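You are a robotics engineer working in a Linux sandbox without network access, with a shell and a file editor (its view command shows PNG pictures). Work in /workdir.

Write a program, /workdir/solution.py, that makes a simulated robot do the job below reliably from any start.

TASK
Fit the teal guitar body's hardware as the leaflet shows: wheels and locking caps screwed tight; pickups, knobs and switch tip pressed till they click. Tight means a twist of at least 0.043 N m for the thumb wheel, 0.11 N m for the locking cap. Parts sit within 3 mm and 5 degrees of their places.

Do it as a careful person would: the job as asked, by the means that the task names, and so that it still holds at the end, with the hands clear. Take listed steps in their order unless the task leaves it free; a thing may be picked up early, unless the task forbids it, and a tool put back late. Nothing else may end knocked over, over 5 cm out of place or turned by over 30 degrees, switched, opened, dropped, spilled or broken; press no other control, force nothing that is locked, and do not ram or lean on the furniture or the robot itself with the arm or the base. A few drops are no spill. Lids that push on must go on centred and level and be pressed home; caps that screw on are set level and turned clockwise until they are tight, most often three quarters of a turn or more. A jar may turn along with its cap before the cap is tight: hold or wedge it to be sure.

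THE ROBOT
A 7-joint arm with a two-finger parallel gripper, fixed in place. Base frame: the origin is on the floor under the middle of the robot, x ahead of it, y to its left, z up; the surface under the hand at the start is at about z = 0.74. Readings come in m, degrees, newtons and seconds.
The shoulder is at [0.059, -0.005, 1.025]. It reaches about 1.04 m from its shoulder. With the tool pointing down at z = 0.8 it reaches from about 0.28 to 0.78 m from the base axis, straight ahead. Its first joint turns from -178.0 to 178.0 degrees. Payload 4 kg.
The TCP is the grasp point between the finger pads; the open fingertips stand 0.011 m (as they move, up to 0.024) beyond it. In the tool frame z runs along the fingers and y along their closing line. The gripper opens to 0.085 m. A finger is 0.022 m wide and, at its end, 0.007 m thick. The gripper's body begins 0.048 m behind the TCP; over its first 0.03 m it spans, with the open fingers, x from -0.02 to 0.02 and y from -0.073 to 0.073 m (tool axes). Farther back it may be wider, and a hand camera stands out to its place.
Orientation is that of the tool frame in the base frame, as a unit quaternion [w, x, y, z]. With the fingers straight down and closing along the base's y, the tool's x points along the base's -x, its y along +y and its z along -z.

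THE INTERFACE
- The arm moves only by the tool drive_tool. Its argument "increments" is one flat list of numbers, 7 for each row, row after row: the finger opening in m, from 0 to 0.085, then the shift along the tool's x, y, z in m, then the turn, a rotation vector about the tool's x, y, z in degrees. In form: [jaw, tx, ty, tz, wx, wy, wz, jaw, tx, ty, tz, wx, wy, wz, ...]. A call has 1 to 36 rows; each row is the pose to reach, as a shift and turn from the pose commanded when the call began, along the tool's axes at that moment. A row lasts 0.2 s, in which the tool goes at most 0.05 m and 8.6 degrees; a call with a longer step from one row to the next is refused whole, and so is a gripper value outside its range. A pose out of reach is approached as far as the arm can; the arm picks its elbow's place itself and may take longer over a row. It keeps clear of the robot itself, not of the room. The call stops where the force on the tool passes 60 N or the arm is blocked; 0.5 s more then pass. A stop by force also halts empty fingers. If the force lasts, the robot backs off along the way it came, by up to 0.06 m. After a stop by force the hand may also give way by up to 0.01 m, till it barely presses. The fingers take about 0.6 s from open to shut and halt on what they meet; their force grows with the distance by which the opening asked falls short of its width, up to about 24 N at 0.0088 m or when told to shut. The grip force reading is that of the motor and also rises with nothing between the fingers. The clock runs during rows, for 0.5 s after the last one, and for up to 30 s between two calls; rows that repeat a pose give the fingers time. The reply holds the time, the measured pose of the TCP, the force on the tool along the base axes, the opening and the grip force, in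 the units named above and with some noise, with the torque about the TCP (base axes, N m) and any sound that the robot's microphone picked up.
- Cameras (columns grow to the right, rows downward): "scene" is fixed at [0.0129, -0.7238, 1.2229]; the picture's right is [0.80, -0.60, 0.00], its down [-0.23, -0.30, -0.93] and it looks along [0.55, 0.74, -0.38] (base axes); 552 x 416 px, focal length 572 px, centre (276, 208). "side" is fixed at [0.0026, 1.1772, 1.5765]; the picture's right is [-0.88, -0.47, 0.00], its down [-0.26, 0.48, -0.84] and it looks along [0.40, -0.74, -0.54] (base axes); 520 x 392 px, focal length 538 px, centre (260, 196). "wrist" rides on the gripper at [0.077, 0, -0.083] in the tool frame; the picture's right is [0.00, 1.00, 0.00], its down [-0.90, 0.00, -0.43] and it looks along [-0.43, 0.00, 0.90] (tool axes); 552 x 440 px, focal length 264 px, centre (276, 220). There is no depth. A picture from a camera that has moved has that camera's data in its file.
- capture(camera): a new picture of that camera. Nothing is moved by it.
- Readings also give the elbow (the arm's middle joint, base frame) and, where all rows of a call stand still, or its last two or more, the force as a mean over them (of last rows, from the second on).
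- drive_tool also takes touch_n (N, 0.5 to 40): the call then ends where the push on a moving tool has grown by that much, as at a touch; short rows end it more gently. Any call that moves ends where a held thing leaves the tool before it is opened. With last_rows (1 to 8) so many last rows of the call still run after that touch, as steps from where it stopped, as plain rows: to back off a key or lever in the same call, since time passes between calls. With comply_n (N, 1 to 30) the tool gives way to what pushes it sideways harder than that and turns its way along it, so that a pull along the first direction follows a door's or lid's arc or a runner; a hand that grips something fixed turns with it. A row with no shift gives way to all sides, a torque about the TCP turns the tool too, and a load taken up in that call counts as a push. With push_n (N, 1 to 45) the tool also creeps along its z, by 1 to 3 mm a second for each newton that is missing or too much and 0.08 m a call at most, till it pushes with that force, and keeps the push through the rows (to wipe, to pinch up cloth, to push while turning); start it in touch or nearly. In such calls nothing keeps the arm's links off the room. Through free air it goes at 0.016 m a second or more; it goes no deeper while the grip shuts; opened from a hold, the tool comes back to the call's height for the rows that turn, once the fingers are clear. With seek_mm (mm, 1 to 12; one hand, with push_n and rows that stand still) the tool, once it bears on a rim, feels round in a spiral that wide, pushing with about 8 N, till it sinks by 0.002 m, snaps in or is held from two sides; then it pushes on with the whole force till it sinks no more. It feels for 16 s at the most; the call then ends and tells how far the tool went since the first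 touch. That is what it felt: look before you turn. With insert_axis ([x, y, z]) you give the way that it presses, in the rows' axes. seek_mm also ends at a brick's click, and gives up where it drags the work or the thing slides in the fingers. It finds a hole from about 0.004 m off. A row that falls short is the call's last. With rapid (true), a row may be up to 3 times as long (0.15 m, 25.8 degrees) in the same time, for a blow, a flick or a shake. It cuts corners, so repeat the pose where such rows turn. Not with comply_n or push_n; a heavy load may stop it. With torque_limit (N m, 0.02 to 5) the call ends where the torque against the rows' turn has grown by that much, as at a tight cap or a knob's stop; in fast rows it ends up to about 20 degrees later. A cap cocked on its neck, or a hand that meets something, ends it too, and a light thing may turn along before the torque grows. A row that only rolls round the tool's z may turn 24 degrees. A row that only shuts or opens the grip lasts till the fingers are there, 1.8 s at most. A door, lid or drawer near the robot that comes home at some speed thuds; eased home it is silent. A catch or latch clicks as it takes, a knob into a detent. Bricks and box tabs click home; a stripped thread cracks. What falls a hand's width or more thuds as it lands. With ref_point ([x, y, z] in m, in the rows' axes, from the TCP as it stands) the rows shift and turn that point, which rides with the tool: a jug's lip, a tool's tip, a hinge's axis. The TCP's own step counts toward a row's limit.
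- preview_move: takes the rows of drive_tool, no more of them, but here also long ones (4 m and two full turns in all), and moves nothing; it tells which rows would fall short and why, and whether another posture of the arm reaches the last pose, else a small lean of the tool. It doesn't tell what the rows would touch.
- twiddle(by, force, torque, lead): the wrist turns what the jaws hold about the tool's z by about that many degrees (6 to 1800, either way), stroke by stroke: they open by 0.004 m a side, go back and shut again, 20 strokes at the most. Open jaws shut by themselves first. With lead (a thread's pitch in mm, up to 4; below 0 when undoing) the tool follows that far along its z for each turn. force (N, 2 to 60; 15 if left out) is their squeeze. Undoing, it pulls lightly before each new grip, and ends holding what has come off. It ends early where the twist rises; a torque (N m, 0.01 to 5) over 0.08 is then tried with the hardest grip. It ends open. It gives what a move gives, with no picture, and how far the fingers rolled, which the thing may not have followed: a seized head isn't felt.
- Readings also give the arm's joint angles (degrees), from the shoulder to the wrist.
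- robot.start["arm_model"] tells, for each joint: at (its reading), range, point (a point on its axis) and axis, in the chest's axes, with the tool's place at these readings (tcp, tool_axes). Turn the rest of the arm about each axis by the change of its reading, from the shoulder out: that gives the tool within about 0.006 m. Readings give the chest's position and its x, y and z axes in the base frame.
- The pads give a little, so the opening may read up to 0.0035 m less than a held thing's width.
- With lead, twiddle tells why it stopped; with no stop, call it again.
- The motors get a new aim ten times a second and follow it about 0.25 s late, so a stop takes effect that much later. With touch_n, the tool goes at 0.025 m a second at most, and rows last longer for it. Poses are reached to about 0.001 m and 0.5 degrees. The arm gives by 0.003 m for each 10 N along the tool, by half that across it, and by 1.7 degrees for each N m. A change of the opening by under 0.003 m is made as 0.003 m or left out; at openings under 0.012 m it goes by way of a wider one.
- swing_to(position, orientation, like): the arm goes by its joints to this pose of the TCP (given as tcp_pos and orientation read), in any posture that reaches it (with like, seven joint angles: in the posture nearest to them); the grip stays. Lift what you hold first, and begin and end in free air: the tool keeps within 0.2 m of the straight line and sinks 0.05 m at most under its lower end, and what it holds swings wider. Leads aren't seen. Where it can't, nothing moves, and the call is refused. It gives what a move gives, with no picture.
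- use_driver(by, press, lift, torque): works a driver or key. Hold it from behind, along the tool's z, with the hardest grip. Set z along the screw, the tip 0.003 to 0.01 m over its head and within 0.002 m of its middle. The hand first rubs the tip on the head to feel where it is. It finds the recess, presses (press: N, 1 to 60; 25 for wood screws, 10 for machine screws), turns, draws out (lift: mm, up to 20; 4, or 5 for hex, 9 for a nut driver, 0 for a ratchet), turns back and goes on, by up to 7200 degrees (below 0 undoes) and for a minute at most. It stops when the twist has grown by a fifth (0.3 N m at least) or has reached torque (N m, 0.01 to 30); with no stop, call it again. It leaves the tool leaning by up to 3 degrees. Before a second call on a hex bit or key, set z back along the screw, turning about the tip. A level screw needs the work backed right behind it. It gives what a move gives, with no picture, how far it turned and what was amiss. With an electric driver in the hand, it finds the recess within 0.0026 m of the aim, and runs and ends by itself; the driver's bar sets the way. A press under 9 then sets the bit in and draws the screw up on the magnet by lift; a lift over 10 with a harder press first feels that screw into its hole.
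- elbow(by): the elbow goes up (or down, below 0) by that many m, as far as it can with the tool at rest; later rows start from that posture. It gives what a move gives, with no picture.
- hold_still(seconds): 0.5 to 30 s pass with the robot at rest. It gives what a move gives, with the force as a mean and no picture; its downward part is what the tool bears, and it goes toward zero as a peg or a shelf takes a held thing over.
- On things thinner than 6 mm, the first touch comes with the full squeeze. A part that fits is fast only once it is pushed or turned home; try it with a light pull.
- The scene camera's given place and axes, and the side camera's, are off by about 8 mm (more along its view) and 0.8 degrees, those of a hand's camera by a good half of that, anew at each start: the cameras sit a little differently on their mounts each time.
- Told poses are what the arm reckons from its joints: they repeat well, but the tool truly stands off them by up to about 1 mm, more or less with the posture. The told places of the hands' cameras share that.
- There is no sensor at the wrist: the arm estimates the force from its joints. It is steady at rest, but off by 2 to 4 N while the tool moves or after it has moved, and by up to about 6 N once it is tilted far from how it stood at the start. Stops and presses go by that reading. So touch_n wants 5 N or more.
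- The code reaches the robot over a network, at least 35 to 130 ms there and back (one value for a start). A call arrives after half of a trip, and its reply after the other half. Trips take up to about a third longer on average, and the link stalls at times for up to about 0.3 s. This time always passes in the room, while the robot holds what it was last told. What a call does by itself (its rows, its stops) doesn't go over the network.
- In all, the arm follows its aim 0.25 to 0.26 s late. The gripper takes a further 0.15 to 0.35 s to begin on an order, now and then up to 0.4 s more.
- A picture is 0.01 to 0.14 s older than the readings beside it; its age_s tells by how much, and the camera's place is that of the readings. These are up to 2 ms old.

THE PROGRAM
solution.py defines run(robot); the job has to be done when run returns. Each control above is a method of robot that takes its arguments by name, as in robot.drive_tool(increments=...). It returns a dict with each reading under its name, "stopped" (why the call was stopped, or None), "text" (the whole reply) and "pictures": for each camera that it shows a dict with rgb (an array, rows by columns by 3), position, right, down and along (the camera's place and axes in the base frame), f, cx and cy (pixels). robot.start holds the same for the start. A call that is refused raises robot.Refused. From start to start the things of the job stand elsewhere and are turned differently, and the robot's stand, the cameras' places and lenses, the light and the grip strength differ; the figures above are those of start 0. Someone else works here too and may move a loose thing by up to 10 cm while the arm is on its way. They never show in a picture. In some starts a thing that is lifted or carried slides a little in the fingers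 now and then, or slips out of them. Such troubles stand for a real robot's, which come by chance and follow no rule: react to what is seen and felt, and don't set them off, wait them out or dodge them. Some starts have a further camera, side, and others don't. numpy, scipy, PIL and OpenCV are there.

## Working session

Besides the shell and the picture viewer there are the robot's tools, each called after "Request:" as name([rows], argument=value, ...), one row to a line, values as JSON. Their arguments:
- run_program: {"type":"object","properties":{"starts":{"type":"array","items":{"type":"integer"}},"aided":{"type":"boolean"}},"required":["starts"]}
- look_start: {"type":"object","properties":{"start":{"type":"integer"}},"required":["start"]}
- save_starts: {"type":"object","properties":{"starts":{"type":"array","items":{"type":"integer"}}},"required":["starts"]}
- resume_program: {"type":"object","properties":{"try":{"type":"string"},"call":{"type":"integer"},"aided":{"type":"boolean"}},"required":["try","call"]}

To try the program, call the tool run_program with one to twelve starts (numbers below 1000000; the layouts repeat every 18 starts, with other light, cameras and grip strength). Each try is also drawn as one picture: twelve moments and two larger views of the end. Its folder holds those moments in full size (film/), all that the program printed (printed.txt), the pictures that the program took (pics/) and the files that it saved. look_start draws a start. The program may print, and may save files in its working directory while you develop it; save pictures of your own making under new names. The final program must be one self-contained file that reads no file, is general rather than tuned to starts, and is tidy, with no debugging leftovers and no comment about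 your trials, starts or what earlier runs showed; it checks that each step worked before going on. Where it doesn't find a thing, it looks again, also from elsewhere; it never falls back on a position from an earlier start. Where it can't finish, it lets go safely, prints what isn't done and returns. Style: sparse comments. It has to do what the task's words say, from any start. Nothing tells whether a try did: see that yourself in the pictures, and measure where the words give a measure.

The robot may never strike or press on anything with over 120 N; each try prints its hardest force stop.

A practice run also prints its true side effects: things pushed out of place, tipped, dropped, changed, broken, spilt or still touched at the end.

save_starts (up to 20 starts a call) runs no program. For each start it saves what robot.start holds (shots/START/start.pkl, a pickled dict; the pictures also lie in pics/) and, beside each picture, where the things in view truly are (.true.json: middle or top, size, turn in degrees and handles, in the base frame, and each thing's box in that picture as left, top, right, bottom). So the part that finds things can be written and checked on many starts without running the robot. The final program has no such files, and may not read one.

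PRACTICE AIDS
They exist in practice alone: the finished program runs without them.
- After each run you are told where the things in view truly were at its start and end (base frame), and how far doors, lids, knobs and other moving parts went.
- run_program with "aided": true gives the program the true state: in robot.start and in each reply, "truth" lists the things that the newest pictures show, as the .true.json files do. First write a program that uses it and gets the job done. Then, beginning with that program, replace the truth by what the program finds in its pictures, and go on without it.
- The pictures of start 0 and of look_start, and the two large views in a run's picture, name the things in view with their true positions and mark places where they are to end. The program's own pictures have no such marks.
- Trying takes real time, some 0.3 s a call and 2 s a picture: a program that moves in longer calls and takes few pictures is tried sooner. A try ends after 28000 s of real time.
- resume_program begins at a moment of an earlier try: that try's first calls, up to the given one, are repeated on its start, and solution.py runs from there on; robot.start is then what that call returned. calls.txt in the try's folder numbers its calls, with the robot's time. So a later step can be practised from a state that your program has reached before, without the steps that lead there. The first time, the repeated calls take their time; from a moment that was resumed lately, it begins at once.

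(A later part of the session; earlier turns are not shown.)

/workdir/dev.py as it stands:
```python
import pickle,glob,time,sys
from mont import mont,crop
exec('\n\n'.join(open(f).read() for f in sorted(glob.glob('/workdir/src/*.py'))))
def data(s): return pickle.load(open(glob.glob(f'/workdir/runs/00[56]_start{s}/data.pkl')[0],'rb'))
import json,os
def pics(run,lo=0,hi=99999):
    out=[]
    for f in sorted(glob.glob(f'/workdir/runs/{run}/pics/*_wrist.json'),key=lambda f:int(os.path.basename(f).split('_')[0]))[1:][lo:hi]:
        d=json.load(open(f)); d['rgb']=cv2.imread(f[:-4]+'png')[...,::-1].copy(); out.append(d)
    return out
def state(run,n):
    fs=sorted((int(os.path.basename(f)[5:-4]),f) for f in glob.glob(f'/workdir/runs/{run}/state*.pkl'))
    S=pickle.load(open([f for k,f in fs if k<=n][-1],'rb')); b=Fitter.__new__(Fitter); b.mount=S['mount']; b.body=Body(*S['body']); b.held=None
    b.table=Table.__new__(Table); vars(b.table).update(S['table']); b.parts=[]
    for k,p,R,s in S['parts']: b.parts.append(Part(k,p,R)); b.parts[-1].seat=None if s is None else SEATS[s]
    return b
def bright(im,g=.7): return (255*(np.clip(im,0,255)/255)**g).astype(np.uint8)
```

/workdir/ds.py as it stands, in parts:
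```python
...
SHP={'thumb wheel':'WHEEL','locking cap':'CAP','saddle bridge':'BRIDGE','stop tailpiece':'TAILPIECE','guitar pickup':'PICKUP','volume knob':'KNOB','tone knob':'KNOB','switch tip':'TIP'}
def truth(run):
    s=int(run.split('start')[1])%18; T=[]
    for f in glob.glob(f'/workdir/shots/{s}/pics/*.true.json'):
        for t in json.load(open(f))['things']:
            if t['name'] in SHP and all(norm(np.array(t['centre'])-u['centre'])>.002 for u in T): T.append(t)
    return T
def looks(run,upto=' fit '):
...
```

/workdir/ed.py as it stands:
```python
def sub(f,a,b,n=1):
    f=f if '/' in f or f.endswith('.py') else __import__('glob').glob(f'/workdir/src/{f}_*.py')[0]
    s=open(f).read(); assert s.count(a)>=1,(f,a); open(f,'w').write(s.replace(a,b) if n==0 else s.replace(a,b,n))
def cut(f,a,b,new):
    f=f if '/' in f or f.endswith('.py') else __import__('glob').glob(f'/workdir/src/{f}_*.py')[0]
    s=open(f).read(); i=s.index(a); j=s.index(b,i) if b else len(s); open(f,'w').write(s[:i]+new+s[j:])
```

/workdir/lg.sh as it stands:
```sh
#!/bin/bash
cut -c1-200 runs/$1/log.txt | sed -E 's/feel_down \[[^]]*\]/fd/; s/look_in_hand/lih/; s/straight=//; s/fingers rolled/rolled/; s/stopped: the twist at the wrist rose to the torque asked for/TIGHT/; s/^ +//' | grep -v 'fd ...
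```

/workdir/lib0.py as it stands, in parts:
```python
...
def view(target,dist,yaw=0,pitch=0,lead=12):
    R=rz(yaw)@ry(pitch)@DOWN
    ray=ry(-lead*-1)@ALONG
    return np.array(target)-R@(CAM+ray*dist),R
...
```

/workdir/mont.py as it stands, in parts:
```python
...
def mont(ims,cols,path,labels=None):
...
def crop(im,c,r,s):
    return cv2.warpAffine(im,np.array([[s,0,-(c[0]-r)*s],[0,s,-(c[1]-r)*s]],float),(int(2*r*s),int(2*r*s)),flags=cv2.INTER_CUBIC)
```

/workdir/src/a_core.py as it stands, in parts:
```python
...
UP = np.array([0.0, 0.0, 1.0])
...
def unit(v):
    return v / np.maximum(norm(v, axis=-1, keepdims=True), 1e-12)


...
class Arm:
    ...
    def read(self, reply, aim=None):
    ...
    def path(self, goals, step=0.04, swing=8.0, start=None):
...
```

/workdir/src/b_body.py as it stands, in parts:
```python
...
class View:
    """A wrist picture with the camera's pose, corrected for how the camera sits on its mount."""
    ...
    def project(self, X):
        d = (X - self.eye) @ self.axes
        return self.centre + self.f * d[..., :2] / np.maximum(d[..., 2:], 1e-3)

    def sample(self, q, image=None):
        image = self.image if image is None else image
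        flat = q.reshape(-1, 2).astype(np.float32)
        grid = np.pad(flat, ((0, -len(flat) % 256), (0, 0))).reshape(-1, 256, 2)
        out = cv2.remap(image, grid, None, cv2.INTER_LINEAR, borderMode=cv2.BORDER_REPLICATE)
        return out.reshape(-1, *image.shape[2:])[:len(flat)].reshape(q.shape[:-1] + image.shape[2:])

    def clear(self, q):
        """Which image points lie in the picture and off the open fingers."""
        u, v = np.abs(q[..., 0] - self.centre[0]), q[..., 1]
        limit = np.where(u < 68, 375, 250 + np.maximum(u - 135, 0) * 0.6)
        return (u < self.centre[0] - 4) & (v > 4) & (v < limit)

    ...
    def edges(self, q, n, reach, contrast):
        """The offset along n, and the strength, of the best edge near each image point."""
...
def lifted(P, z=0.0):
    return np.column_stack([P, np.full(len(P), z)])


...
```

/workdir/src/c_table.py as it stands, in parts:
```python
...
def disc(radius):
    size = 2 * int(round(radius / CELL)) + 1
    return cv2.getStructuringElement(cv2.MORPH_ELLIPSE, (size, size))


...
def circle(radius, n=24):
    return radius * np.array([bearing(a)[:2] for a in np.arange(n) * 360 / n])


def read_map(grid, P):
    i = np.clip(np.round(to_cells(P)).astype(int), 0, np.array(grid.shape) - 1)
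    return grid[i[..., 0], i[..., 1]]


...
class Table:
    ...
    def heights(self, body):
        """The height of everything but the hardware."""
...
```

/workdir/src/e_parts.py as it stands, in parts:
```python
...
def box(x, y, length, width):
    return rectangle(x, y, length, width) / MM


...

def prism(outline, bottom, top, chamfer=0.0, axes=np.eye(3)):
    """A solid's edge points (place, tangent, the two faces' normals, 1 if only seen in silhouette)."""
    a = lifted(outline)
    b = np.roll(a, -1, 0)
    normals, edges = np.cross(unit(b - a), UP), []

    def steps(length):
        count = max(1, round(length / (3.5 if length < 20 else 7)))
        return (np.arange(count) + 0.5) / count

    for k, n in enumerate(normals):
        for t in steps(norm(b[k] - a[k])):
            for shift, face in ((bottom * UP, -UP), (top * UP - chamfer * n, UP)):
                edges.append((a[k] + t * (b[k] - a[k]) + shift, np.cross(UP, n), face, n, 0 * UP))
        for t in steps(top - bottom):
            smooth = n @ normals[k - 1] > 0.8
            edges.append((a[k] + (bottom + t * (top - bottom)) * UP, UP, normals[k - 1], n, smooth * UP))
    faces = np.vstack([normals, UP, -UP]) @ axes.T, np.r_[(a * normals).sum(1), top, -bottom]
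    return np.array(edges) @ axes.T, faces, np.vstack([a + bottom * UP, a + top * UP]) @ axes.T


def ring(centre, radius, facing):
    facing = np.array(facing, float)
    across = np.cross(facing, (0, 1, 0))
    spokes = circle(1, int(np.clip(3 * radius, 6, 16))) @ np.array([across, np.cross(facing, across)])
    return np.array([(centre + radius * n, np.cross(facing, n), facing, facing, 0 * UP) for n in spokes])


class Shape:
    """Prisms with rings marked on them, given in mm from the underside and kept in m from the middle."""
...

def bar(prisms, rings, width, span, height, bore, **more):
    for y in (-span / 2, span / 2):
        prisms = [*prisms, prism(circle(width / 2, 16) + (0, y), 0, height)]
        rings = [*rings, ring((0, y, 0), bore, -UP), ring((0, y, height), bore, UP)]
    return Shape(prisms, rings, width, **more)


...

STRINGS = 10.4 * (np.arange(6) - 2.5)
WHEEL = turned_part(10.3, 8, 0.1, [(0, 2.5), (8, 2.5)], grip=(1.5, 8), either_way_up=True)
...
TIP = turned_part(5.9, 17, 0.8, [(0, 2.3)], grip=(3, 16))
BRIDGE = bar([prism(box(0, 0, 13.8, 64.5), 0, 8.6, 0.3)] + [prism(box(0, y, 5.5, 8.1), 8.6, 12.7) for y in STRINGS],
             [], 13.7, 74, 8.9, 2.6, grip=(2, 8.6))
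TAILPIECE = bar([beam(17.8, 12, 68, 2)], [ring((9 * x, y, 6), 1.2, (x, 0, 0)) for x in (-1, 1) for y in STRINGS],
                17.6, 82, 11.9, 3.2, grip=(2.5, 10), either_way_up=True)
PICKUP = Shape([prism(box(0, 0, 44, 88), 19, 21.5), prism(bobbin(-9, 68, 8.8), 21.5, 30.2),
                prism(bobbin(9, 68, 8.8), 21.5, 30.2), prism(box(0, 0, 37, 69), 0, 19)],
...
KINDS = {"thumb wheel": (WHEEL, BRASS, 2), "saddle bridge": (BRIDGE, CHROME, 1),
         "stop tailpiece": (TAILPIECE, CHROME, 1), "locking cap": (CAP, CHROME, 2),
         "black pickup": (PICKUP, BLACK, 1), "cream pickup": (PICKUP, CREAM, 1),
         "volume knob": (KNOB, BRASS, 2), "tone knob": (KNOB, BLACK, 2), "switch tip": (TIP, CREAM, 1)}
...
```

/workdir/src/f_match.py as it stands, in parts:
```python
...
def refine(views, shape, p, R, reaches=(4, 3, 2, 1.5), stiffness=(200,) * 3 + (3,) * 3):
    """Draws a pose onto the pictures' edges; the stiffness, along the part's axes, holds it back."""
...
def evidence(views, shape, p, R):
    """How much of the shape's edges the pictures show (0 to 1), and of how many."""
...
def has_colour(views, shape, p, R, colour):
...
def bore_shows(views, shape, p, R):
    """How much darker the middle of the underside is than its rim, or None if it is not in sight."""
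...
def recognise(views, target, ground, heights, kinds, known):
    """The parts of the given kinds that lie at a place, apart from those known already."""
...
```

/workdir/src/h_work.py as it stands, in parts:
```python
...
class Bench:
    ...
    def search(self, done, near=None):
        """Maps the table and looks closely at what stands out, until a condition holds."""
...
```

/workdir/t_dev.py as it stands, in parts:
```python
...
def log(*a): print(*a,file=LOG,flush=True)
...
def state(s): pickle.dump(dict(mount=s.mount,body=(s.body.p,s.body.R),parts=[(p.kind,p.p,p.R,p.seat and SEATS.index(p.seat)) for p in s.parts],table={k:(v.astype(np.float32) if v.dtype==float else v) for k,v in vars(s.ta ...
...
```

View /workdir/v/a.png

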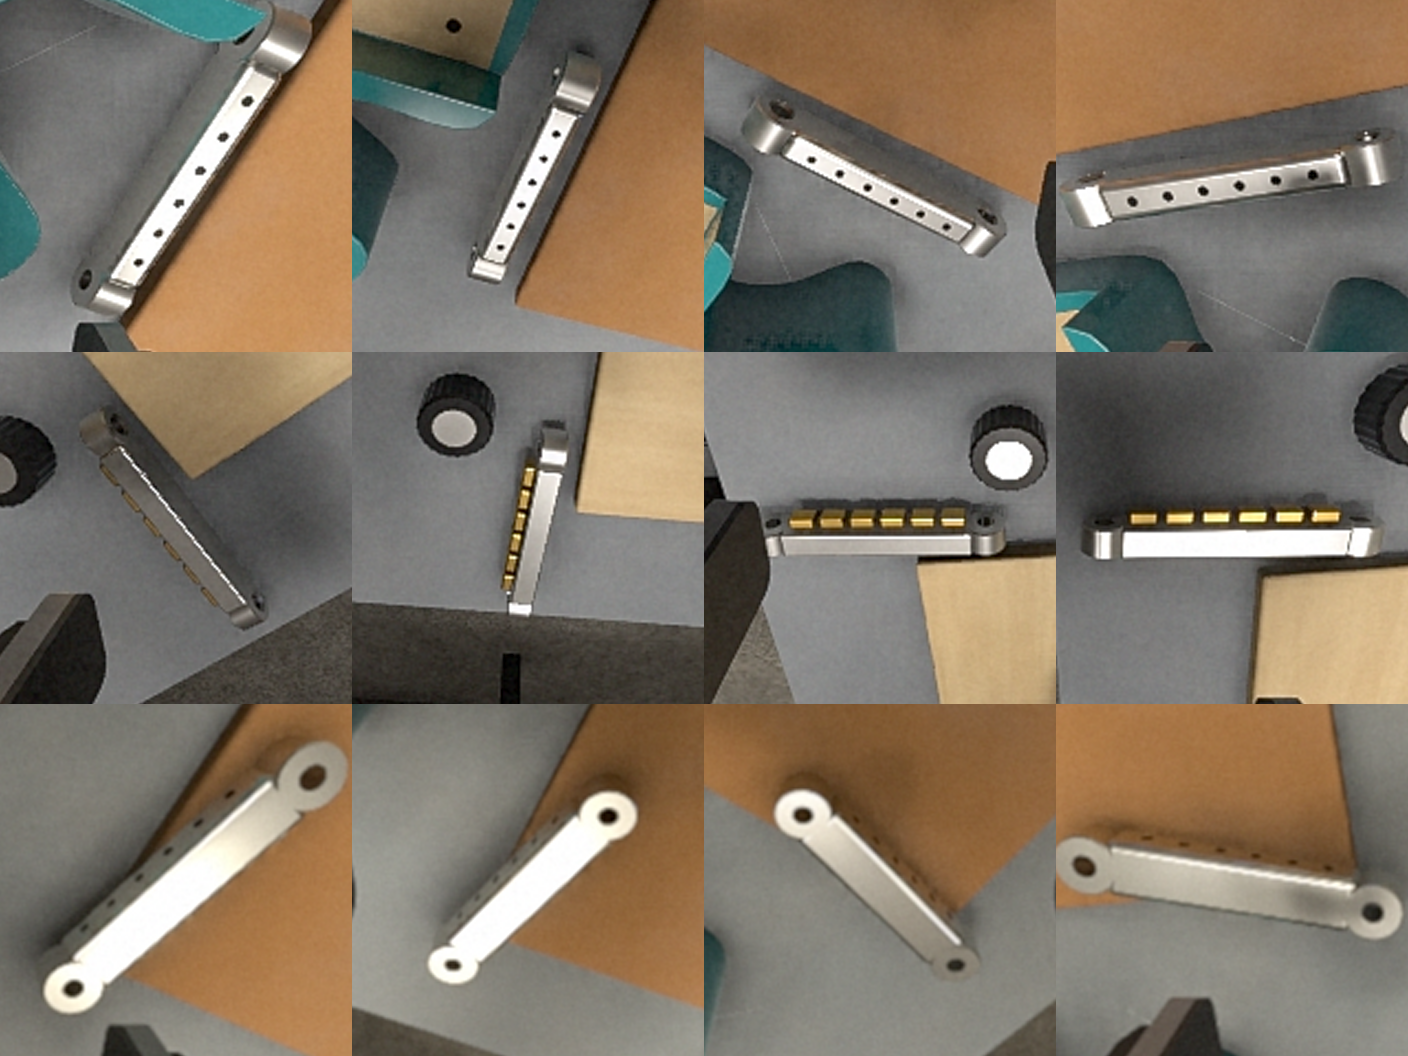

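```bash
cd /workdir && export OMP_NUM_THREADS=1 OPENBLAS_NUM_THREADS=1 && cat ds1.log && cat > t14.py <<'E'
from ds import *
RUNS=[os.path.basename(os.path.dirname(f)) for f in sorted(glob.glob('runs/*/cands.pkl'))]
def load():
    out=[]
    for run in RUNS:
        F=state(run,110); G=F.table.heights(F.body); floor=cv2.erode(G,disc(.0045)); T=truth(run); allp=sorted(glob.glob(f'/workdir/runs/{run}/pics/*_wrist.json'))
        for lo,hi,tg,C in pickle.load(open(f'runs/{run}/cands.pkl','rb')):
            yield run,F,floor,T,lo,hi,tg,C
def views(run,F,floor,lo,hi):
    vs=[View(q,F.mount) for q in pics(run,lo,hi)]
    for v in vs: v.scene=floor
    return vs
def trues(name):
    out=[]
    for run,F,floor,T,lo,hi,tg,C in load():
        if sum(o[0]==run for o in out)>=(4 if name=='PICKUP' else 2): continue
        c=[(p,R) for p,R in C[name] for t in T if SHP[t['name']]==name and norm(p-t['centre'])<.003 and norm((tg-p)[:2])<.06]
        if c:
            vs=views(run,F,floor,lo,hi); p,R=max(c,key=lambda h:evidence(vs,globals()[name],*h)[0]); out.append((run,vs,p,R))
    return out
def score(D,sh): return np.array([evidence(vs,sh,*refine(vs,sh,p,R,(2,1.5)))[0] for _,vs,p,R in D])
def bar2(beam,more,rings,width,span,height,bore,**k):
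    eyes=[prism(circle(width / 2, 16) + (0, y), 0, height) for y in (-span/2,span/2)]
    end=beam[2][:,1].max()
    eyes=[(e[np.abs(e[:,0,1])>end+.5],f,c) for e,f,c in eyes]
    beam=(beam[0][np.abs(beam[0][:,0,1])<end-.5],*beam[1:])
    rings=rings+[ring((0,y,z),bore,UP if z else -UP) for y in (-span/2,span/2) for z in (0,height)]
    return Shape([beam,*more,*eyes],rings,width,**k)
if __name__=='__main__':
    np.set_printoptions(precision=2,linewidth=200)
    D=trues('TAILPIECE'); print([d[0][-2:] for d in D]); print(score(D,TAILPIECE))
    holes=lambda r,x0=9:[ring((x0 * x, y, 6), r, (x, 0, 0)) for x in (-1, 1) for y in STRINGS]
    for w,z,L,r in ((16.6,.6,68,1.2),(16,.6,68,1.2),(17.2,.6,68,1.2),(16.6,.2,68,1.2),(16.6,1,68,1.2),(16.6,.6,70,1.2),(16.6,.6,68,1.4)):
        s=score(D,bar2(prism(box(0,0,w,L),z,12-z),[],holes(r),17.6,82,11.9,3.2,grip=(2.5,10),either_way_up=True)); print(w,z,L,r,s,s.mean().round(3))
    D=trues('BRIDGE'); print([d[0][-2:] for d in D]); print(score(D,BRIDGE))
    for w,z,ch,sw,sl,st in ((13.8,8.6,.3,5.5,8.1,12.7),(13.2,8.6,0,5.5,8.1,12.7),(13.2,8.6,0,5,8.1,12.7),(13.2,8.6,0,5.5,7.6,12.7),(13.2,8.6,0,5.5,8.1,12.2),(13.2,8.6,0,5.5,8.1,13.1)):
        s=score(D,bar2(prism(box(0,0,w,64.5),0,z,ch),[prism(box(0, y, sw, sl), z, st) for y in STRINGS],[],13.7,74,8.9,2.6,grip=(2,8.6))); print(w,z,ch,sw,sl,st,s,s.mean().round(3))
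E
timeout 550 python3 t14.py
```

```text
011_start29 13
011_start35 32
014_start36 15
014_start37 45
['29', '35', '35', '36', '37', '37', '40', '46', '49']
[0.73 0.74 0.69 0.65 0.64 0.62 0.74 0.67 0.69]
16.6 0.6 68 1.2 [0.8  0.79 0.75 0.73 0.69 0.65 0.8  0.71 0.76] 0.743
16 0.6 68 1.2 [0.81 0.78 0.76 0.75 0.72 0.69 0.8  0.73 0.76] 0.756
17.2 0.6 68 1.2 [0.78 0.77 0.71 0.71 0.68 0.64 0.78 0.7  0.76] 0.727
16.6 0.2 68 1.2 [0.81 0.79 0.75 0.73 0.69 0.66 0.79 0.71 0.72] 0.739
16.6 1 68 1.2 [0.79 0.8  0.76 0.73 0.71 0.66 0.81 0.7  0.76] 0.747
16.6 0.6 70 1.2 [0.8  0.79 0.76 0.74 0.69 0.66 0.8  0.71 0.77] 0.745
16.6 0.6 68 1.4 [0.8  0.79 0.76 0.74 0.69 0.65 0.81 0.71 0.76] 0.746
['29', '35', '36', '37', '40', '46', '48', '49', '52']
[0.79 0.81 0.78 0.75 0.81 0.72 0.69 0.67 0.78]
13.8 8.6 0.3 5.5 8.1 12.7 [0.82 0.83 0.81 0.77 0.84 0.75 0.72 0.69 0.81] 0.782
13.2 8.6 0 5.5 8.1 12.7 [0.82 0.83 0.81 0.77 0.84 0.75 0.72 0.69 0.81] 0.782
13.2 8.6 0 5 8.1 12.7 [0.84 0.82 0.79 0.79 0.83 0.76 0.72 0.7  0.83] 0.787
13.2 8.6 0 5.5 7.6 12.7 [0.82 0.84 0.82 0.78 0.84 0.75 0.72 0.7  0.81] 0.787
13.2 8.6 0 5.5 8.1 12.2 [0.8  0.8  0.8  0.78 0.82 0.75 0.7  0.71 0.79] 0.773
13.2 8.6 0 5.5 8.1 13.1 [0.82 0.83 0.81 0.8  0.83 0.74 0.72 0.66 0.8 ] 0.778
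```

```bash
cd /workdir && export OMP_NUM_THREADS=1 OPENBLAS_NUM_THREADS=1 && python3 - <<'E'
from ed import *
cut('e','def bar(','STRINGS =','''def bar(beam, saddles, rings, width, span, height, bore, **more):
    """A beam that merges into an eye at each end."""
    end = beam[2][:, 1].max()
    eyes = [prism(circle(width / 2, 16) + (0, y), 0, height) for y in (-span / 2, span / 2)]
    eyes = [(edges[np.abs(edges[:, 0, 1]) > end + 0.5], *rest) for edges, *rest in eyes]
    beam = (beam[0][np.abs(beam[0][:, 0, 1]) < end - 0.5], *beam[1:])
    bores = [ring((0, y, z), bore, UP if z else -UP) for y in (-span / 2, span / 2) for z in (0, height)]
    return Shape([beam, *saddles, *eyes], rings + bores, width, **more)


''')
cut('e','BRIDGE = bar(','PICKUP = Shape','''BRIDGE = bar(prism(box(0, 0, 13.4, 64.5), 0, 8.6), [prism(box(0, y, 5.2, 7.7), 8.6, 12.7) for y in STRINGS],
             [], 13.7, 74, 8.9, 2.6, grip=(2, 8.6))
TAILPIECE = bar(prism(box(0, 0, 16, 69), 0.8, 11.2), [],
                [ring((9 * x, y, 6), 1.3, (x, 0, 0)) for x in (-1, 1) for y in STRINGS],
                17.6, 82, 11.9, 3.2, grip=(2.5, 10), either_way_up=True)
''')
sub('e','def prism(outline, bottom, top, chamfer=0.0, axes=np.eye(3)):','def prism(outline, bottom, top, chamfer=0.0):')
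sub('e','''    faces = np.vstack([normals, UP, -UP]) @ axes.T, np.r_[(a * normals).sum(1), top, -bottom]
    return np.array(edges) @ axes.T, faces, np.vstack([a + bottom * UP, a + top * UP]) @ axes.T''','''    faces = np.vstack([normals, UP, -UP]), np.r_[(a * normals).sum(1), top, -bottom]
    return np.array(edges), faces, np.vstack([a + bottom * UP, a + top * UP])''')
E
cat ds1.log; cat > t15.py <<'E'
from t14 import *
res=[]
for run,F,floor,T,lo,hi,tg,C in load():
    if RUNS.index(run)%2!=int(sys.argv[1]): continue
    vs=views(run,F,floor,lo,hi); roof=cv2.dilate(F.table.heights(F.body),disc(.0045))
    for name,H in C.items():
        sh=globals()[name]
        for p,R in H:
            e,n=evidence(vs,sh,p,R)
            if e<.36: continue
            if not sh.round: p,R=refine(vs,sh,p,R,(2,1.5)); e,n=evidence(vs,sh,p,R)
            corners=sh.hull@R.T+p
            if (corners[:,2]-read_map(floor,corners)).min()<-.004: continue
            e-=.12*((corners[:,2]-read_map(roof,corners)).min()>.004)
            col=[k for k in KINDS if KINDS[k][0] is sh and has_colour(vs,sh,p,R,KINDS[k][1])]
            near=min(T,key=lambda t:norm(p-t['centre'])); d=norm(p-near['centre'])
            res.append((run,lo,len(vs),name,e,n,col,near['name'],d,p,R,near['tilt']))
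pickle.dump(res,open(f'res{sys.argv[1]}.pkl','wb'))
E
(python3 t15.py 0 &  python3 t15.py 1; wait)
```

```text
011_start29 13
011_start35 32
014_start36 15
014_start37 45
014_start38 13
```

```bash
cd /workdir && cat > t16.py <<'E'
from t14 import *
res=sum((pickle.load(open(f'res{i}.pkl','rb')) for i in (0,1)),[])
for name in sorted(set(SHP.values())):
    B={}
    for run,lo,nv,n,e,tot,col,near,d,p,R,tt in res:
        if n!=name or nv<3: continue
        cls='T' if SHP[near]==name and d<.003 else ('other' if d<.05 else 'F')
        if not col and cls!='T': continue
        if cls=='other' and SHP[near]==name: cls='same'
        k=(cls,run,lo,near if cls=='T' else '')
        if k not in B or B[k][0]<e: B[k]=(e,tot,col,near,p)
    print(name)
    for cls in ('T','F','other','same'):
        v=sorted(((round(b[0],2),k[1][-2:],k[2],int(b[1]),b[2] if cls=='T' else b[3][-5:]) for k,b in B.items() if k[0]==cls),reverse=cls!='T')
        print('  ',cls,len(v),' '.join(f"{a}({r}:{lo},{t}{' NOCOL' if not c else '' if cls in 'TF' else ' '+c})" for a,r,lo,t,c in v[:9]))
E
python3 t16.py
```

```text
BRIDGE
   T 10 0.71(48:110,311) 0.72(49:45,338) 0.77(37:53,453) 0.77(46:65,394) 0.8(36:57,562) 0.82(52:68,353) 0.83(29:45,360) 0.83(35:69,460) 0.84(40:53,429)
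   F 8 0.5(48:272,252) 0.47(38:70,373) 0.44(40:69,462) 0.42(37:65,175) 0.39(37:221,414) 0.37(29:29,223) 0.26(48:267,243) 0.24(35:114,270)
   other 25 0.52(35:41,287 piece) 0.51(35:77,226 piece) 0.49(52:60,206 piece) 0.49(40:65,228 piece) 0.49(38:41,313 piece) 0.46(49:65,505 piece) 0.46(46:41,283 piece) 0.46(37:84,245 piece) 0.46(37:68,258 piece)
   same 6 0.84(38:37,228 ridge) 0.81(37:53,253 ridge) 0.59(52:41,526 ridge) 0.58(46:65,396 ridge) 0.54(49:45,303 ridge) 0.43(48:25,352 ridge)
CAP
   T 20 0.59(37:88,133) 0.71(46:85,122) 0.79(37:41,124) 0.8(46:81,124) 0.81(35:65,124) 0.81(48:248,124) 0.82(35:41,124) 0.83(36:70,124) 0.83(48:59,123)
   F 14 0.58(37:131,66) 0.51(35:168,124) 0.5(48:141,66) 0.47(48:239,128) 0.45(40:69,134) 0.45(37:65,72) 0.44(48:272,64) 0.44(48:267,117) 0.39(37:210,109)
   other 70 0.78(40:65,160 piece) 0.77(38:41,160 piece) 0.76(29:73,160 piece) 0.7(36:49,200 piece) 0.68(37:68,201 piece) 0.66(37:76,200 piece) 0.64(46:41,201 piece) 0.57(40:41,124  knob) 0.57(40:37,123  knob)
   same 1 0.4(37:88,219 g cap)
KNOB
   T 43 0.68(48:47,202) 0.74(36:62,197) 0.75(36:45,188) 0.77(48:29,187) 0.78(46:37,136) 0.78(48:38,188) 0.78(48:219,188) 0.78(48:235,188) 0.78(48:259,188)
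   F 9 0.83(35:168,188) 0.59(37:131,65) 0.56(37:214,66) 0.45(37:171,65) 0.38(35:130,111) 0.36(48:256,135) 0.34(48:267,121) 0.31(48:239,130) 0.26(48:272,70)
   other 10 0.47(49:77,117 ickup) 0.47(38:65,142 ickup) 0.42(29:69,117 ickup) 0.41(35:49,115 ickup) 0.4(29:45,119 ridge) 0.39(40:53,182 ridge) 0.38(52:57,157 ickup) 0.29(40:75,187 ickup) 0.28(37:57,160 ickup)
   same 0 
PICKUP
   T 31 0.47(35:53,425) 0.54(48:161,614) 0.57(48:201,823) 0.58(48:75,730) 0.59(48:51,700) 0.59(48:280,785) 0.62(48:165,849) 0.63(48:227,795) 0.65(37:61,641)
   F 11 0.73(48:267,680) 0.72(48:42,910) 0.7(48:239,632) 0.69(48:256,571) 0.43(49:73,413) 0.43(37:214,216) 0.41(48:33,917) 0.37(37:131,226) 0.28(35:114,251)
   other 1 0.38(40:57,323  knob)
   same 20 0.53(36:82,639 ickup) 0.51(40:75,675 ickup) 0.47(49:77,234 ickup) 0.44(37:57,234 ickup) 0.43(35:61,250 ickup) 0.42(38:65,299 ickup) 0.42(35:57,503 ickup) 0.41(52:72,196 ickup) 0.41(35:41,189 ickup)
TAILPIECE
   T 13 0.69(37:76,381) 0.72(37:68,322) 0.73(46:41,342) 0.75(36:49,419) 0.75(37:84,303) 0.76(35:138,292) 0.77(49:65,363) 0.78(35:41,289) 0.78(35:77,269)
   F 1 0.4(49:57,273)
   other 7 0.45(48:25,294 ridge) 0.4(37:57,264 ickup) 0.38(36:74,292 ickup) 0.37(40:41,384  knob) 0.35(49:77,206 ickup) 0.33(40:75,332 ickup) 0.25(38:65,358 ickup)
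   same 9 0.53(40:65,257 piece) 0.52(49:65,416 piece) 0.52(35:41,301 piece) 0.5(37:45,294 piece) 0.49(38:41,277 piece) 0.49(37:68,276 piece) 0.47(36:49,422 piece) 0.47(35:138,266 piece) 0.42(49:57,250 piece)
TIP
   T 9 0.72(36:86,128) 0.72(40:61,127) 0.75(37:96,128) 0.75(46:57,115) 0.79(35:53,128) 0.79(52:60,128) 0.82(29:65,128) 0.83(49:57,127) 0.84(38:53,126)
   F 14 0.51(49:73,115) 0.5(35:126,132) 0.42(37:65,76) 0.41(37:258,109) 0.4(37:210,109) 0.39(48:244,117) 0.39(48:141,70) 0.37(48:272,70) 0.37(37:182,138)
   other 74 0.6(38:41,109 piece) 0.56(49:65,127 piece) 0.55(52:68,152 ridge) 0.54(40:37,139  knob) 0.54(40:29,140  knob) 0.54(37:49,144  knob) 0.53(40:65,111 piece) 0.53(40:41,142  knob) 0.53(38:45,131  knob)
   same 1 0.54(36:86,126 h tip)
WHEEL
   T 20 0.78(48:110,145) 0.81(48:25,145) 0.84(36:33,145) 0.84(46:29,146) 0.86(37:33,145) 0.88(35:33,146) 0.88(36:29,146) 0.88(37:29,145) 0.89(40:25,146)
   F 3 0.39(48:107,69) 0.39(35:102,97) 0.36(48:75,121)
   other 30 0.6(36:57,130 ridge) 0.53(29:61,151  knob) 0.49(40:53,112 ridge) 0.48(46:37,146  knob) 0.46(29:45,99 ridge) 0.45(38:45,145  knob) 0.44(49:37,145  knob) 0.44(49:33,162  knob) 0.44(46:25,146  knob)
   same 0 
```

```bash
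cd /workdir && ./lg.sh 014_start37 | grep -n -v -- '-> () *$' | head -40 | cut -c1-170; grep -h 'height_on' runs/01[14]*/log.txt | sed -E 's/.*\[([a-z ]+) .*\] -> [^ ]+ \(([0-9.]+) .*/\1 \2/' | awk '{k=$1" "$2; v[k]=v[k]" "substr($3,1,4)} END{for(k in v) print k,v[k]}'
```

```text
1:c0 p0 search _
2:c0 p0 rise  -> None 
3:c0 p0 map_table  -> None (None, '[0.5242, -0.0178, 0.7817]', [-2.3, -0.8, -7.3, 3.0, 0.4, -1.2])
4:c78 p25 look_at [0.681, -0.2675, 0.751] -> (<volume knob [0.6906, -0.2655, 0.7473] T0 s0.79>) 
5:c90 p29 look_at [0.582, 0.4405, 0.751] -> (<thumb wheel [0.5819, 0.4426, 0.7445] T0 s0.88>) 
6:c102 p33 look_at [0.4995, 0.334, 0.751] -> (<thumb wheel [0.4972, 0.3352, 0.7535] T0 s0.86>) 
7:c114 p37 look_at [0.45, 0.3325, 0.751] -> (<tone knob [0.4551, 0.3342, 0.7562] T0 s0.81>) 
8:c126 p41 look_at [0.534, -0.365, 0.751] -> (<locking cap [0.5332, -0.3654, 0.7564] T0 s0.79>) 
9:c138 p45 look_at [0.4305, -0.3605, 0.751] -> (<volume knob [0.4291, -0.3576, 0.7563] T0 s0.83>) 
10:c150 p49 look_at [0.414, 0.3955, 0.751] -> (<tone knob [0.4111, 0.4027, 0.7473] T0 s0.81>) 
11:c162 p53 look_at [0.474, 0.4195, 0.751] -> (<saddle bridge [0.4941, 0.4314, 0.7469] T0 s0.74>) 
12:c174 p57 look_at [0.696, 0.2725, 0.751] -> (<black pickup [0.6563, 0.2541, 0.7612] T9 s0.71>) 
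13:c186 p61 look_at [0.585, -0.3215, 0.751] -> (<cream pickup [0.6151, -0.3475, 0.7651] T0 s0.65>) 
17:c255 p84 look_at [0.438, -0.293, 0.751] -> (<stop tailpiece [0.4231, -0.2915, 0.7549] T0 s0.65>) 
19:c291 p96 look_at [0.483, -0.3665, 0.751] -> (<switch tip [0.4832, -0.3654, 0.758] T0 s0.75>) 
21:c315 p104 rise  -> None 
22:c315 p104 map_table  -> None (None, '[0.5242, -0.0178, 0.7817]', [-2.3, -0.8, -7.3, 3.0, 0.4, -1.2])
29:c433 p142 rise  -> None 
30:c433 p142 map_table  -> None (None, '[0.5242, -0.0178, 0.7817]', [-2.3, -0.8, -7.3, 3.0, 0.4, -1.2])
43:c589 p192 rise  -> None 
44:c589 p192 map_table  -> None (None, '[0.5242, -0.0178, 0.7817]', [-2.3, -0.8, -7.3, 3.0, 0.4, -1.2])
66:c886 p289 look_at [0.4005, -0.4145, 0.751] -> (<locking cap [0.4014, -0.4133, 0.7493] T87 s0.66>) 
67:c898 p293 fit [thumb wheel -48,37]
68:c898 p293 rise  -> None 
69:c900 p293 fetch thumb wheel
70:c900 p293 pick <thumb wheel [0.5819, 0.4426, 0.7445] T0 s0.88> G(True tilt0 yaw34 jaw0.035 off[0.0, 0.0, 21.5]) -> True w0.0205 j[35.0, 69.0, -18.0, 42.0, 18.0, 71.0, 
71:c906 p294 set_on [thumb wheel -48,37]
72:c906 p294 lih  -> (V 0.0005 0.8978) 
73:c909 p295 lih  -> (V 0.0003 0.8631) 
74:c912 p296 fd -> 0.0184 tool xy [ 0.4 -0.2] h 20.1 F[-0.5, 1.4, 1.4]
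75:c915 p296 fd -> 0.0034 tool xy [-0.8 -0.5] h 5.1 F[-0.5, 1.1, 1.2]
76:c917 p296 screw [thumb wheel -48,37] 0.0047
77:! twiddle  [0.5619, 0.0303, 0.8114] 0.0313 [-0.7, 1.2, 1.5] ['rolled: 920.0']
78:! twiddle  [0.5616, 0.0311, 0.8113] 0.0308 [-0.8, 0.7, 0.4] ['rolled: 144.0', 'TIGHT']
79:! twiddle  [0.5616, 0.0307, 0.8113] 0.0315 [0.2, 1.0, 0.9] ['rolled: 1.0', 'TIGHT']
80:c925 p296 height_on [thumb wheel -48,37] -> 0.0026 (0.8175 [-0.2, -0.3, 0.3] 0.6402)
81:c937 p300 fit [thumb wheel -48,-37]
82:c937 p300 fetch thumb wheel
83:c937 p300 pick <thumb wheel [0.4972, 0.3352, 0.7535] T0 s0.86> G(True tilt0 yaw32 jaw0.035 off[0.0, 0.0, 21.5]) -> True w0.0207 j[36.0, 50.0, -3.0, 83.0, 3.0, 47.0, -7
84:c943 p301 set_on [thumb wheel -48,-37]
locking cap  0.87 0.86 0.85 0.82 0.79 0.78 0.75 0.74 0.84 0.87 0.87 0.84 0.71 0.77 0.87 0.84
tone knob  0.84 0.80 0.81 0.76 0.77 0.76 0.80 0.85 0.87 0.85 0.84 0.77 0.73 0.85 0.81
thumb wheel  0.92 0.89 0.83 0.84 0.86 0.87 0.81 0.77 0.90 0.92 0.86 0.91 0.75 0.88 0.86 0.84 0.89 0.89 0.88 0.91 0.88
volume knob  0.81 0.77 0.79 0.81 0.73 0.77 0.64 0.73 0.78 0.79 0.79 0.80 0.75 0.70 0.82 0.81
cream pickup  0.75 0.67 0.66 0.58 0.75 0.72 0.63 0.62
switch tip  0.79 0.64 0.66 0.75 0.68
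stop tailpiece  0.68 0.67 0.60 0.58 0.70 0.68 0.60 0.68
black pickup  0.77 0.73 0.71 0.68 0.78 0.74 0.67 0.71
saddle bridge  0.81 0.79 0.77 0.71 0.82 0.81 0.74 0.78 0.77
```

```bash
cd /workdir && export OMP_NUM_THREADS=1 OPENBLAS_NUM_THREADS=1 && ./lg.sh 014_start46 | grep -A45 'fit \[switch' | cut -c1-180; cat > t17.py <<'E'
from ds import *
ims=[];L=[]
for run in ('014_start38','014_start46','014_start48','014_start49','014_start52'):
    F=state(run,110); t=[t for t in truth(run) if t['name']=='switch tip'][0]; print(t)
    c,lo,hi,tg,l=[x for x in looks(run) if 'switch tip' in x[4]][0]
    vs=[View(q,F.mount) for q in pics(run,lo,lo+4)]
    tip=[p for p in state(run,9999 if 0 else int(re.search(r'c(\d+) p\d+ fit ',open(f'runs/{run}/log.txt').read()).group(1))).parts if p.kind=='switch tip'][0]
    for v in vs:
        im=np.ascontiguousarray(bright(crop(v.image,v.project(tip.p),22,6),.8)); q=(v.project(tip.p-.0085*tip.R[:,2])-v.project(tip.p)+22)*6
        cv2.circle(im,tuple(q.astype(int)),2,(255,0,0),-1); ims.append(im); L.append(f"{run[-2:]} f{-unit(v.eye-tip.p)@tip.R[:,2]:.2f} T{tip.tilt:.0f}")
    print(bore_shows(vs,TIP,tip.p,tip.R),bore_shows(vs,TIP,tip.p,tip.R*(-1,1,-1)))
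mont(ims,4,'v/a.png',L)
E
python3 t17.py
```

```text
c936 p200 fit [switch tip 154,84]
c936 p200 rise  -> None 
c938 p200 fetch switch tip
c938 p200 pick <switch tip [0.5889, -0.3841, 0.754] T85 s0.75> G(False tilt50 yaw26 jaw0.026 off[-3.4, -0.0, 26.1]) -> True w0.0122 j[-74.0, 68.0, -30.0, 75.0, -33.0, 44.0, 114.0]
c944 p201 put_down 
c945 p201 fd -> 0.0055 
c948 p201 look_at [0.4655, -0.4948, 0.7489] -> (<switch tip [0.4687, -0.4926, 0.7474] T180 s0.77>) 
c960 p205 pick <switch tip [0.4687, -0.4926, 0.7474] T180 s0.77> G(False tilt36 yaw100 jaw0.026 off[3.4, -0.0, 22.5]) -> True w0.0118 j[-23.0, 53.0, 26.0, 100.0, 54.0, 6.0, 81.0]
c966 p206 put_down 
! drive_tool  [0.4672, -0.4806, 0.82] 0.0 [0.0, 0.1, 0.3] ['stopped in row 12: the held thing left the tool; the commanded pose is now ']
put_down RAISED Trouble stopped in row 12: the held thing left the tool
fetch RAISED Trouble stopped in row 12: the held thing left the tool
c967 p206 recover 
c969 p206 rise  -> None 
c971 p206 fetch switch tip
c971 p206 look_at [0.4703, -0.4933, 0.747] -> () 
c983 p210 search _ [0.4703, -0.4933, 0.747]
c983 p210 rise  -> None 
c983 p210 map_table  -> None (None, '[0.5967, -0.067, 0.7816]', [1.7, 3.8, 2.2, -4.1, 3.2, 3.9])
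c1040 p228 look_at [0.5925, -0.4925, 0.751] -> (<switch tip [0.5931, -0.4942, 0.7477] T180 s0.72>) 
c1052 p232 pick <switch tip [0.5931, -0.4942, 0.7477] T180 s0.72> G(False tilt36 yaw-157 jaw0.026 off[3.4, 0.0, 22.5]) -> True w0.0122 j[-61.0, 71.0, -8.0, 48.0, -33.0, 60.0, -82.0
c1058 p233 put_down 
c1059 p233 fd -> 0.0116 
c1062 p233 look_at [0.4922, -0.4945, 0.753] -> (<switch tip [0.4864, -0.4931, 0.7454] T84 s0.79>) 
c1074 p237 pick <switch tip [0.4864, -0.4931, 0.7454] T84 s0.79> G(False tilt36 yaw-175 jaw0.026 off[3.3, 0.0, 24.0]) -> True w0.0118 j[-73.0, 58.0, -14.0, 82.0, -40.0, 36.0, -76.0
c1080 p238 put_down 
c1081 p238 fd -> 0.0080 
c1084 p238 look_at [0.4736, -0.4939, 0.7515] -> (<switch tip [0.4706, -0.493, 0.7477] T180 s0.77>) 
c1096 p242 pick <switch tip [0.4706, -0.493, 0.7477] T180 s0.77> G(False tilt36 yaw153 jaw0.026 off[3.4, 0.0, 22.5]) -> True w0.0122 j[-77.0, 54.0, -28.0, 101.0, -31.0, -1.0, -110.
c1102 p243 put_down 
c1103 p243 fd -> 0.0112 
c1106 p243 look_at [0.4833, -0.4943, 0.7525] -> (<switch tip [0.476, -0.4906, 0.7461] T84 s0.83>) 
c1118 p247 pick <switch tip [0.476, -0.4906, 0.7461] T84 s0.83> G(False tilt36 yaw-180 jaw0.026 off[3.3, -0.0, 24.0]) -> True w0.0122 j[-90.0, 66.0, -46.0, 85.0, 16.0, 25.0, -122.0
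c1124 p248 put_down 
c1125 p248 fd -> 0.0080 
c1128 p248 look_at [0.4731, -0.5033, 0.7515] -> (<switch tip [0.4752, -0.5024, 0.7482] T179 s0.76>) 
c1140 p252 pick <switch tip [0.4752, -0.5024, 0.7482] T179 s0.76> G(False tilt36 yaw107 jaw0.026 off[3.4, -0.0, 20.5]) -> True w0.0122 j[-73.0, 68.0, -56.0, 98.0, 111.0, 60.0, 72.0
c1146 p253 put_down 
c1148 p253 fd -> 0.0130 
c1151 p253 look_at [0.483, -0.4942, 0.7544] -> (<switch tip [0.475, -0.493, 0.746] T85 s0.83>) 
c1163 p257 pick <switch tip [0.475, -0.493, 0.746] T85 s0.83> G(False tilt36 yaw-179 jaw0.026 off[3.2, 0.0, 23.9]) -> True w0.0122 j[-94.0, 70.0, -55.0, 84.0, 35.0, 30.0, -135.0]
c1169 p258 put_down 
c1170 p258 fd -> 0.0085 
c1173 p258 look_at [0.4743, -0.4944, 0.7521] -> (<switch tip [0.473, -0.4928, 0.7481] T179 s0.75>) 
c1185 p262 pick <switch tip [0.473, -0.4928, 0.7481] T179 s0.75> G(False tilt36 yaw158 jaw0.026 off[3.4, -0.0, 20.5]) -> True w0.0122 j[-80.0, 56.0, -31.0, 99.0, 28.0, 2.0, -163.0]
c1191 p263 put_down 
{'name': 'switch tip', 'centre': [0.651, -0.225, 0.755], 'size': [0.012, 0.012, 0.017], 'yaw': 155.0, 'tilt': 88, 'foot_top_z': [0.749, 0.761], 'box': [24, 273, 33, 283]}
-0.02933799646886187 -0.03320169448852539
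{'name': 'switch tip', 'centre': [0.589, -0.384, 0.755], 'size': [0.012, 0.012, 0.017], 'yaw': -154.0, 'tilt': 88, 'foot_top_z': [0.749, 0.761]}
0.1020040512084961 0.047254860401153564
{'name': 'switch tip', 'centre': [0.648, -0.231, 0.755], 'size': [0.012, 0.012, 0.017], 'yaw': -11.0, 'tilt': 88, 'foot_top_z': [0.749, 0.761]}
0.4253313401740205 0.20955133438110352
{'name': 'switch tip', 'centre': [0.625, -0.251, 0.755], 'size': [0.012, 0.012, 0.017], 'yaw': -50.0, 'tilt': 88, 'foot_top_z': [0.749, 0.761]}
0.685420036315918 0.012365281581878662
{'name': 'switch tip', 'centre': [0.564, -0.196, 0.755], 'size': [0.012, 0.012, 0.017], 'yaw': 135.0, 'tilt': 88, 'foot_top_z': [0.749, 0.761], 'box': [91, 221, 104, 233]}
0.043414771556854255 0.038674771785736084
```

View /workdir/v/a.png

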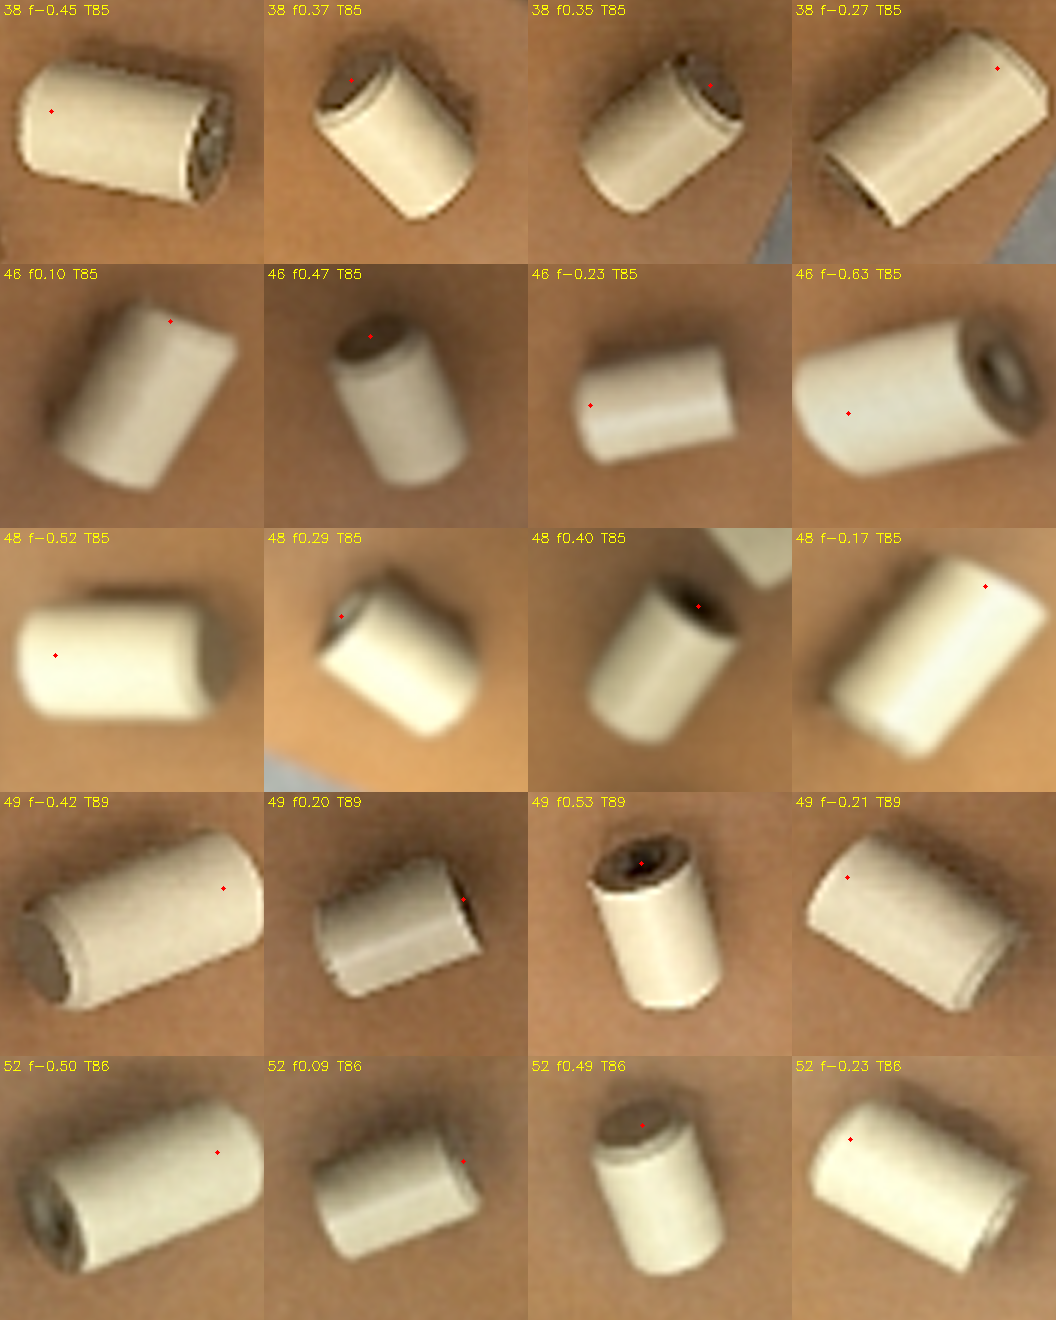

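```bash
cd /workdir && export OMP_NUM_THREADS=1 OPENBLAS_NUM_THREADS=1 && cat > t18.py <<'E'
from ds import *
def bore(view,shape,p,R):
    middle=p-shape.height/2*R[:,2]; facing=-unit(view.eye-middle)@R[:,2]
    if facing<.25 or not view.clear(view.project(middle)): return None
    spots=np.vstack([circle(r*shape.width,12) for r in (.06,.13,.2,.26)])
    tone=np.log(view.sample(view.project(middle+lifted(spots)@R.T)).sum(1)+30)
    A=np.c_[np.ones(len(spots)),spots]; r=tone-A@np.linalg.lstsq(A,tone,rcond=None)[0]
    return facing,r.std()
for run,kind in [(r,'switch tip') for r in ('014_start38','014_start46','014_start48','014_start49','014_start52','014_start36','011_start35')]+[('014_start37','locking cap')]:
    F=state(run,110); G=F.table.heights(F.body)
    for c,lo,hi,tg,l in [x for x in looks(run,None) if kind in x[4]][:7]:
        vs=[View(q,F.mount) for q in pics(run,lo,hi)]
        f=recognise(vs,tg,G,G,[kind],[])
        if not f: continue
        t=f[0]; o=[]
        for R in (t.R,t.R*(-1,1,-1)):
            o.append(' '.join(f"{b[0]:.2f}:{b[1]:.3f}" for b in sorted((b for b in (bore(v,t.shape,t.p,R) for v in vs) if b),reverse=True)))
        print(run[-2:],lo,f"T{t.tilt:.0f}",'| bottom',o[0],'| top',o[1])
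E
python3 t18.py
```

```text
38 53 T85 | bottom 0.33:0.043 0.31:0.039 | top 0.42:0.133
38 189 T91 | bottom 0.70:0.379 0.42:0.453 | top 0.37:0.048 0.32:0.041
38 194 T180 | bottom 0.83:0.549 0.80:0.805 0.79:0.476 0.79:0.692 0.47:0.646 | top 
38 199 T92 | bottom 0.54:0.645 | top 0.51:0.041 0.43:0.032
38 204 T92 | bottom 0.41:0.388 | top 0.44:0.027 0.36:0.038 0.33:0.042
38 209 T91 | bottom 0.40:0.391 | top 0.44:0.035 0.36:0.055 0.34:0.036
38 214 T91 | bottom 0.41:0.461 | top 0.44:0.019 0.36:0.046 0.34:0.041
46 57 T85 | bottom 0.44:0.042 | top 0.60:0.198
46 201 T179 | bottom 0.83:0.487 0.83:0.590 0.81:0.560 0.81:0.478 0.53:0.339 | top 
46 228 T178 | bottom 0.84:0.468 0.83:0.596 0.81:0.396 0.80:0.568 0.55:0.436 | top 
46 233 T90 | bottom 0.80:0.449 0.47:0.208 | top 0.52:0.051
46 238 T180 | bottom 0.83:0.488 0.82:0.467 0.82:0.544 0.82:0.528 0.51:0.370 | top 
46 243 T89 | bottom 0.80:0.412 0.45:0.178 | top 0.54:0.047
46 248 T180 | bottom 0.83:0.631 0.83:0.519 0.82:0.512 0.81:0.472 0.50:0.316 | top 
48 307 T85 | bottom 0.37:0.263 0.25:0.093 | top 0.49:0.100
49 57 T89 | bottom 0.50:0.383 | top 0.38:0.025
52 60 T86 | bottom 0.45:0.048 | top 0.47:0.151
52 180 T180 | bottom 0.83:0.370 0.81:0.621 0.81:0.609 0.80:0.571 0.49:0.398 | top 
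52 185 T90 | bottom 0.82:0.673 0.50:0.214 | top 0.53:0.019 0.25:0.052
52 190 T179 | bottom 0.83:0.411 0.82:0.627 0.81:0.665 0.80:0.535 0.50:0.418 | top 
52 195 T90 | bottom 0.82:0.589 0.48:0.177 | top 0.56:0.028
52 200 T179 | bottom 0.83:0.388 0.81:0.631 0.81:0.626 0.81:0.514 0.51:0.417 | top 
52 205 T90 | bottom 0.82:0.646 0.51:0.308 | top 0.53:0.022
36 86 T1 | bottom  | top 0.81:0.006 0.80:0.007 0.80:0.006 0.79:0.006
35 53 T1 | bottom  | top 0.80:0.006 0.80:0.002 0.79:0.006 0.78:0.005
37 41 T1 | bottom  | top 0.81:0.003 0.81:0.007 0.81:0.009 0.80:0.007
37 289 T87 | bottom 0.48:0.488 | top 0.58:0.012
37 329 T1 | bottom  | top 0.86:0.053 0.83:0.002 0.82:0.002 0.82:0.011 0.81:0.008
```

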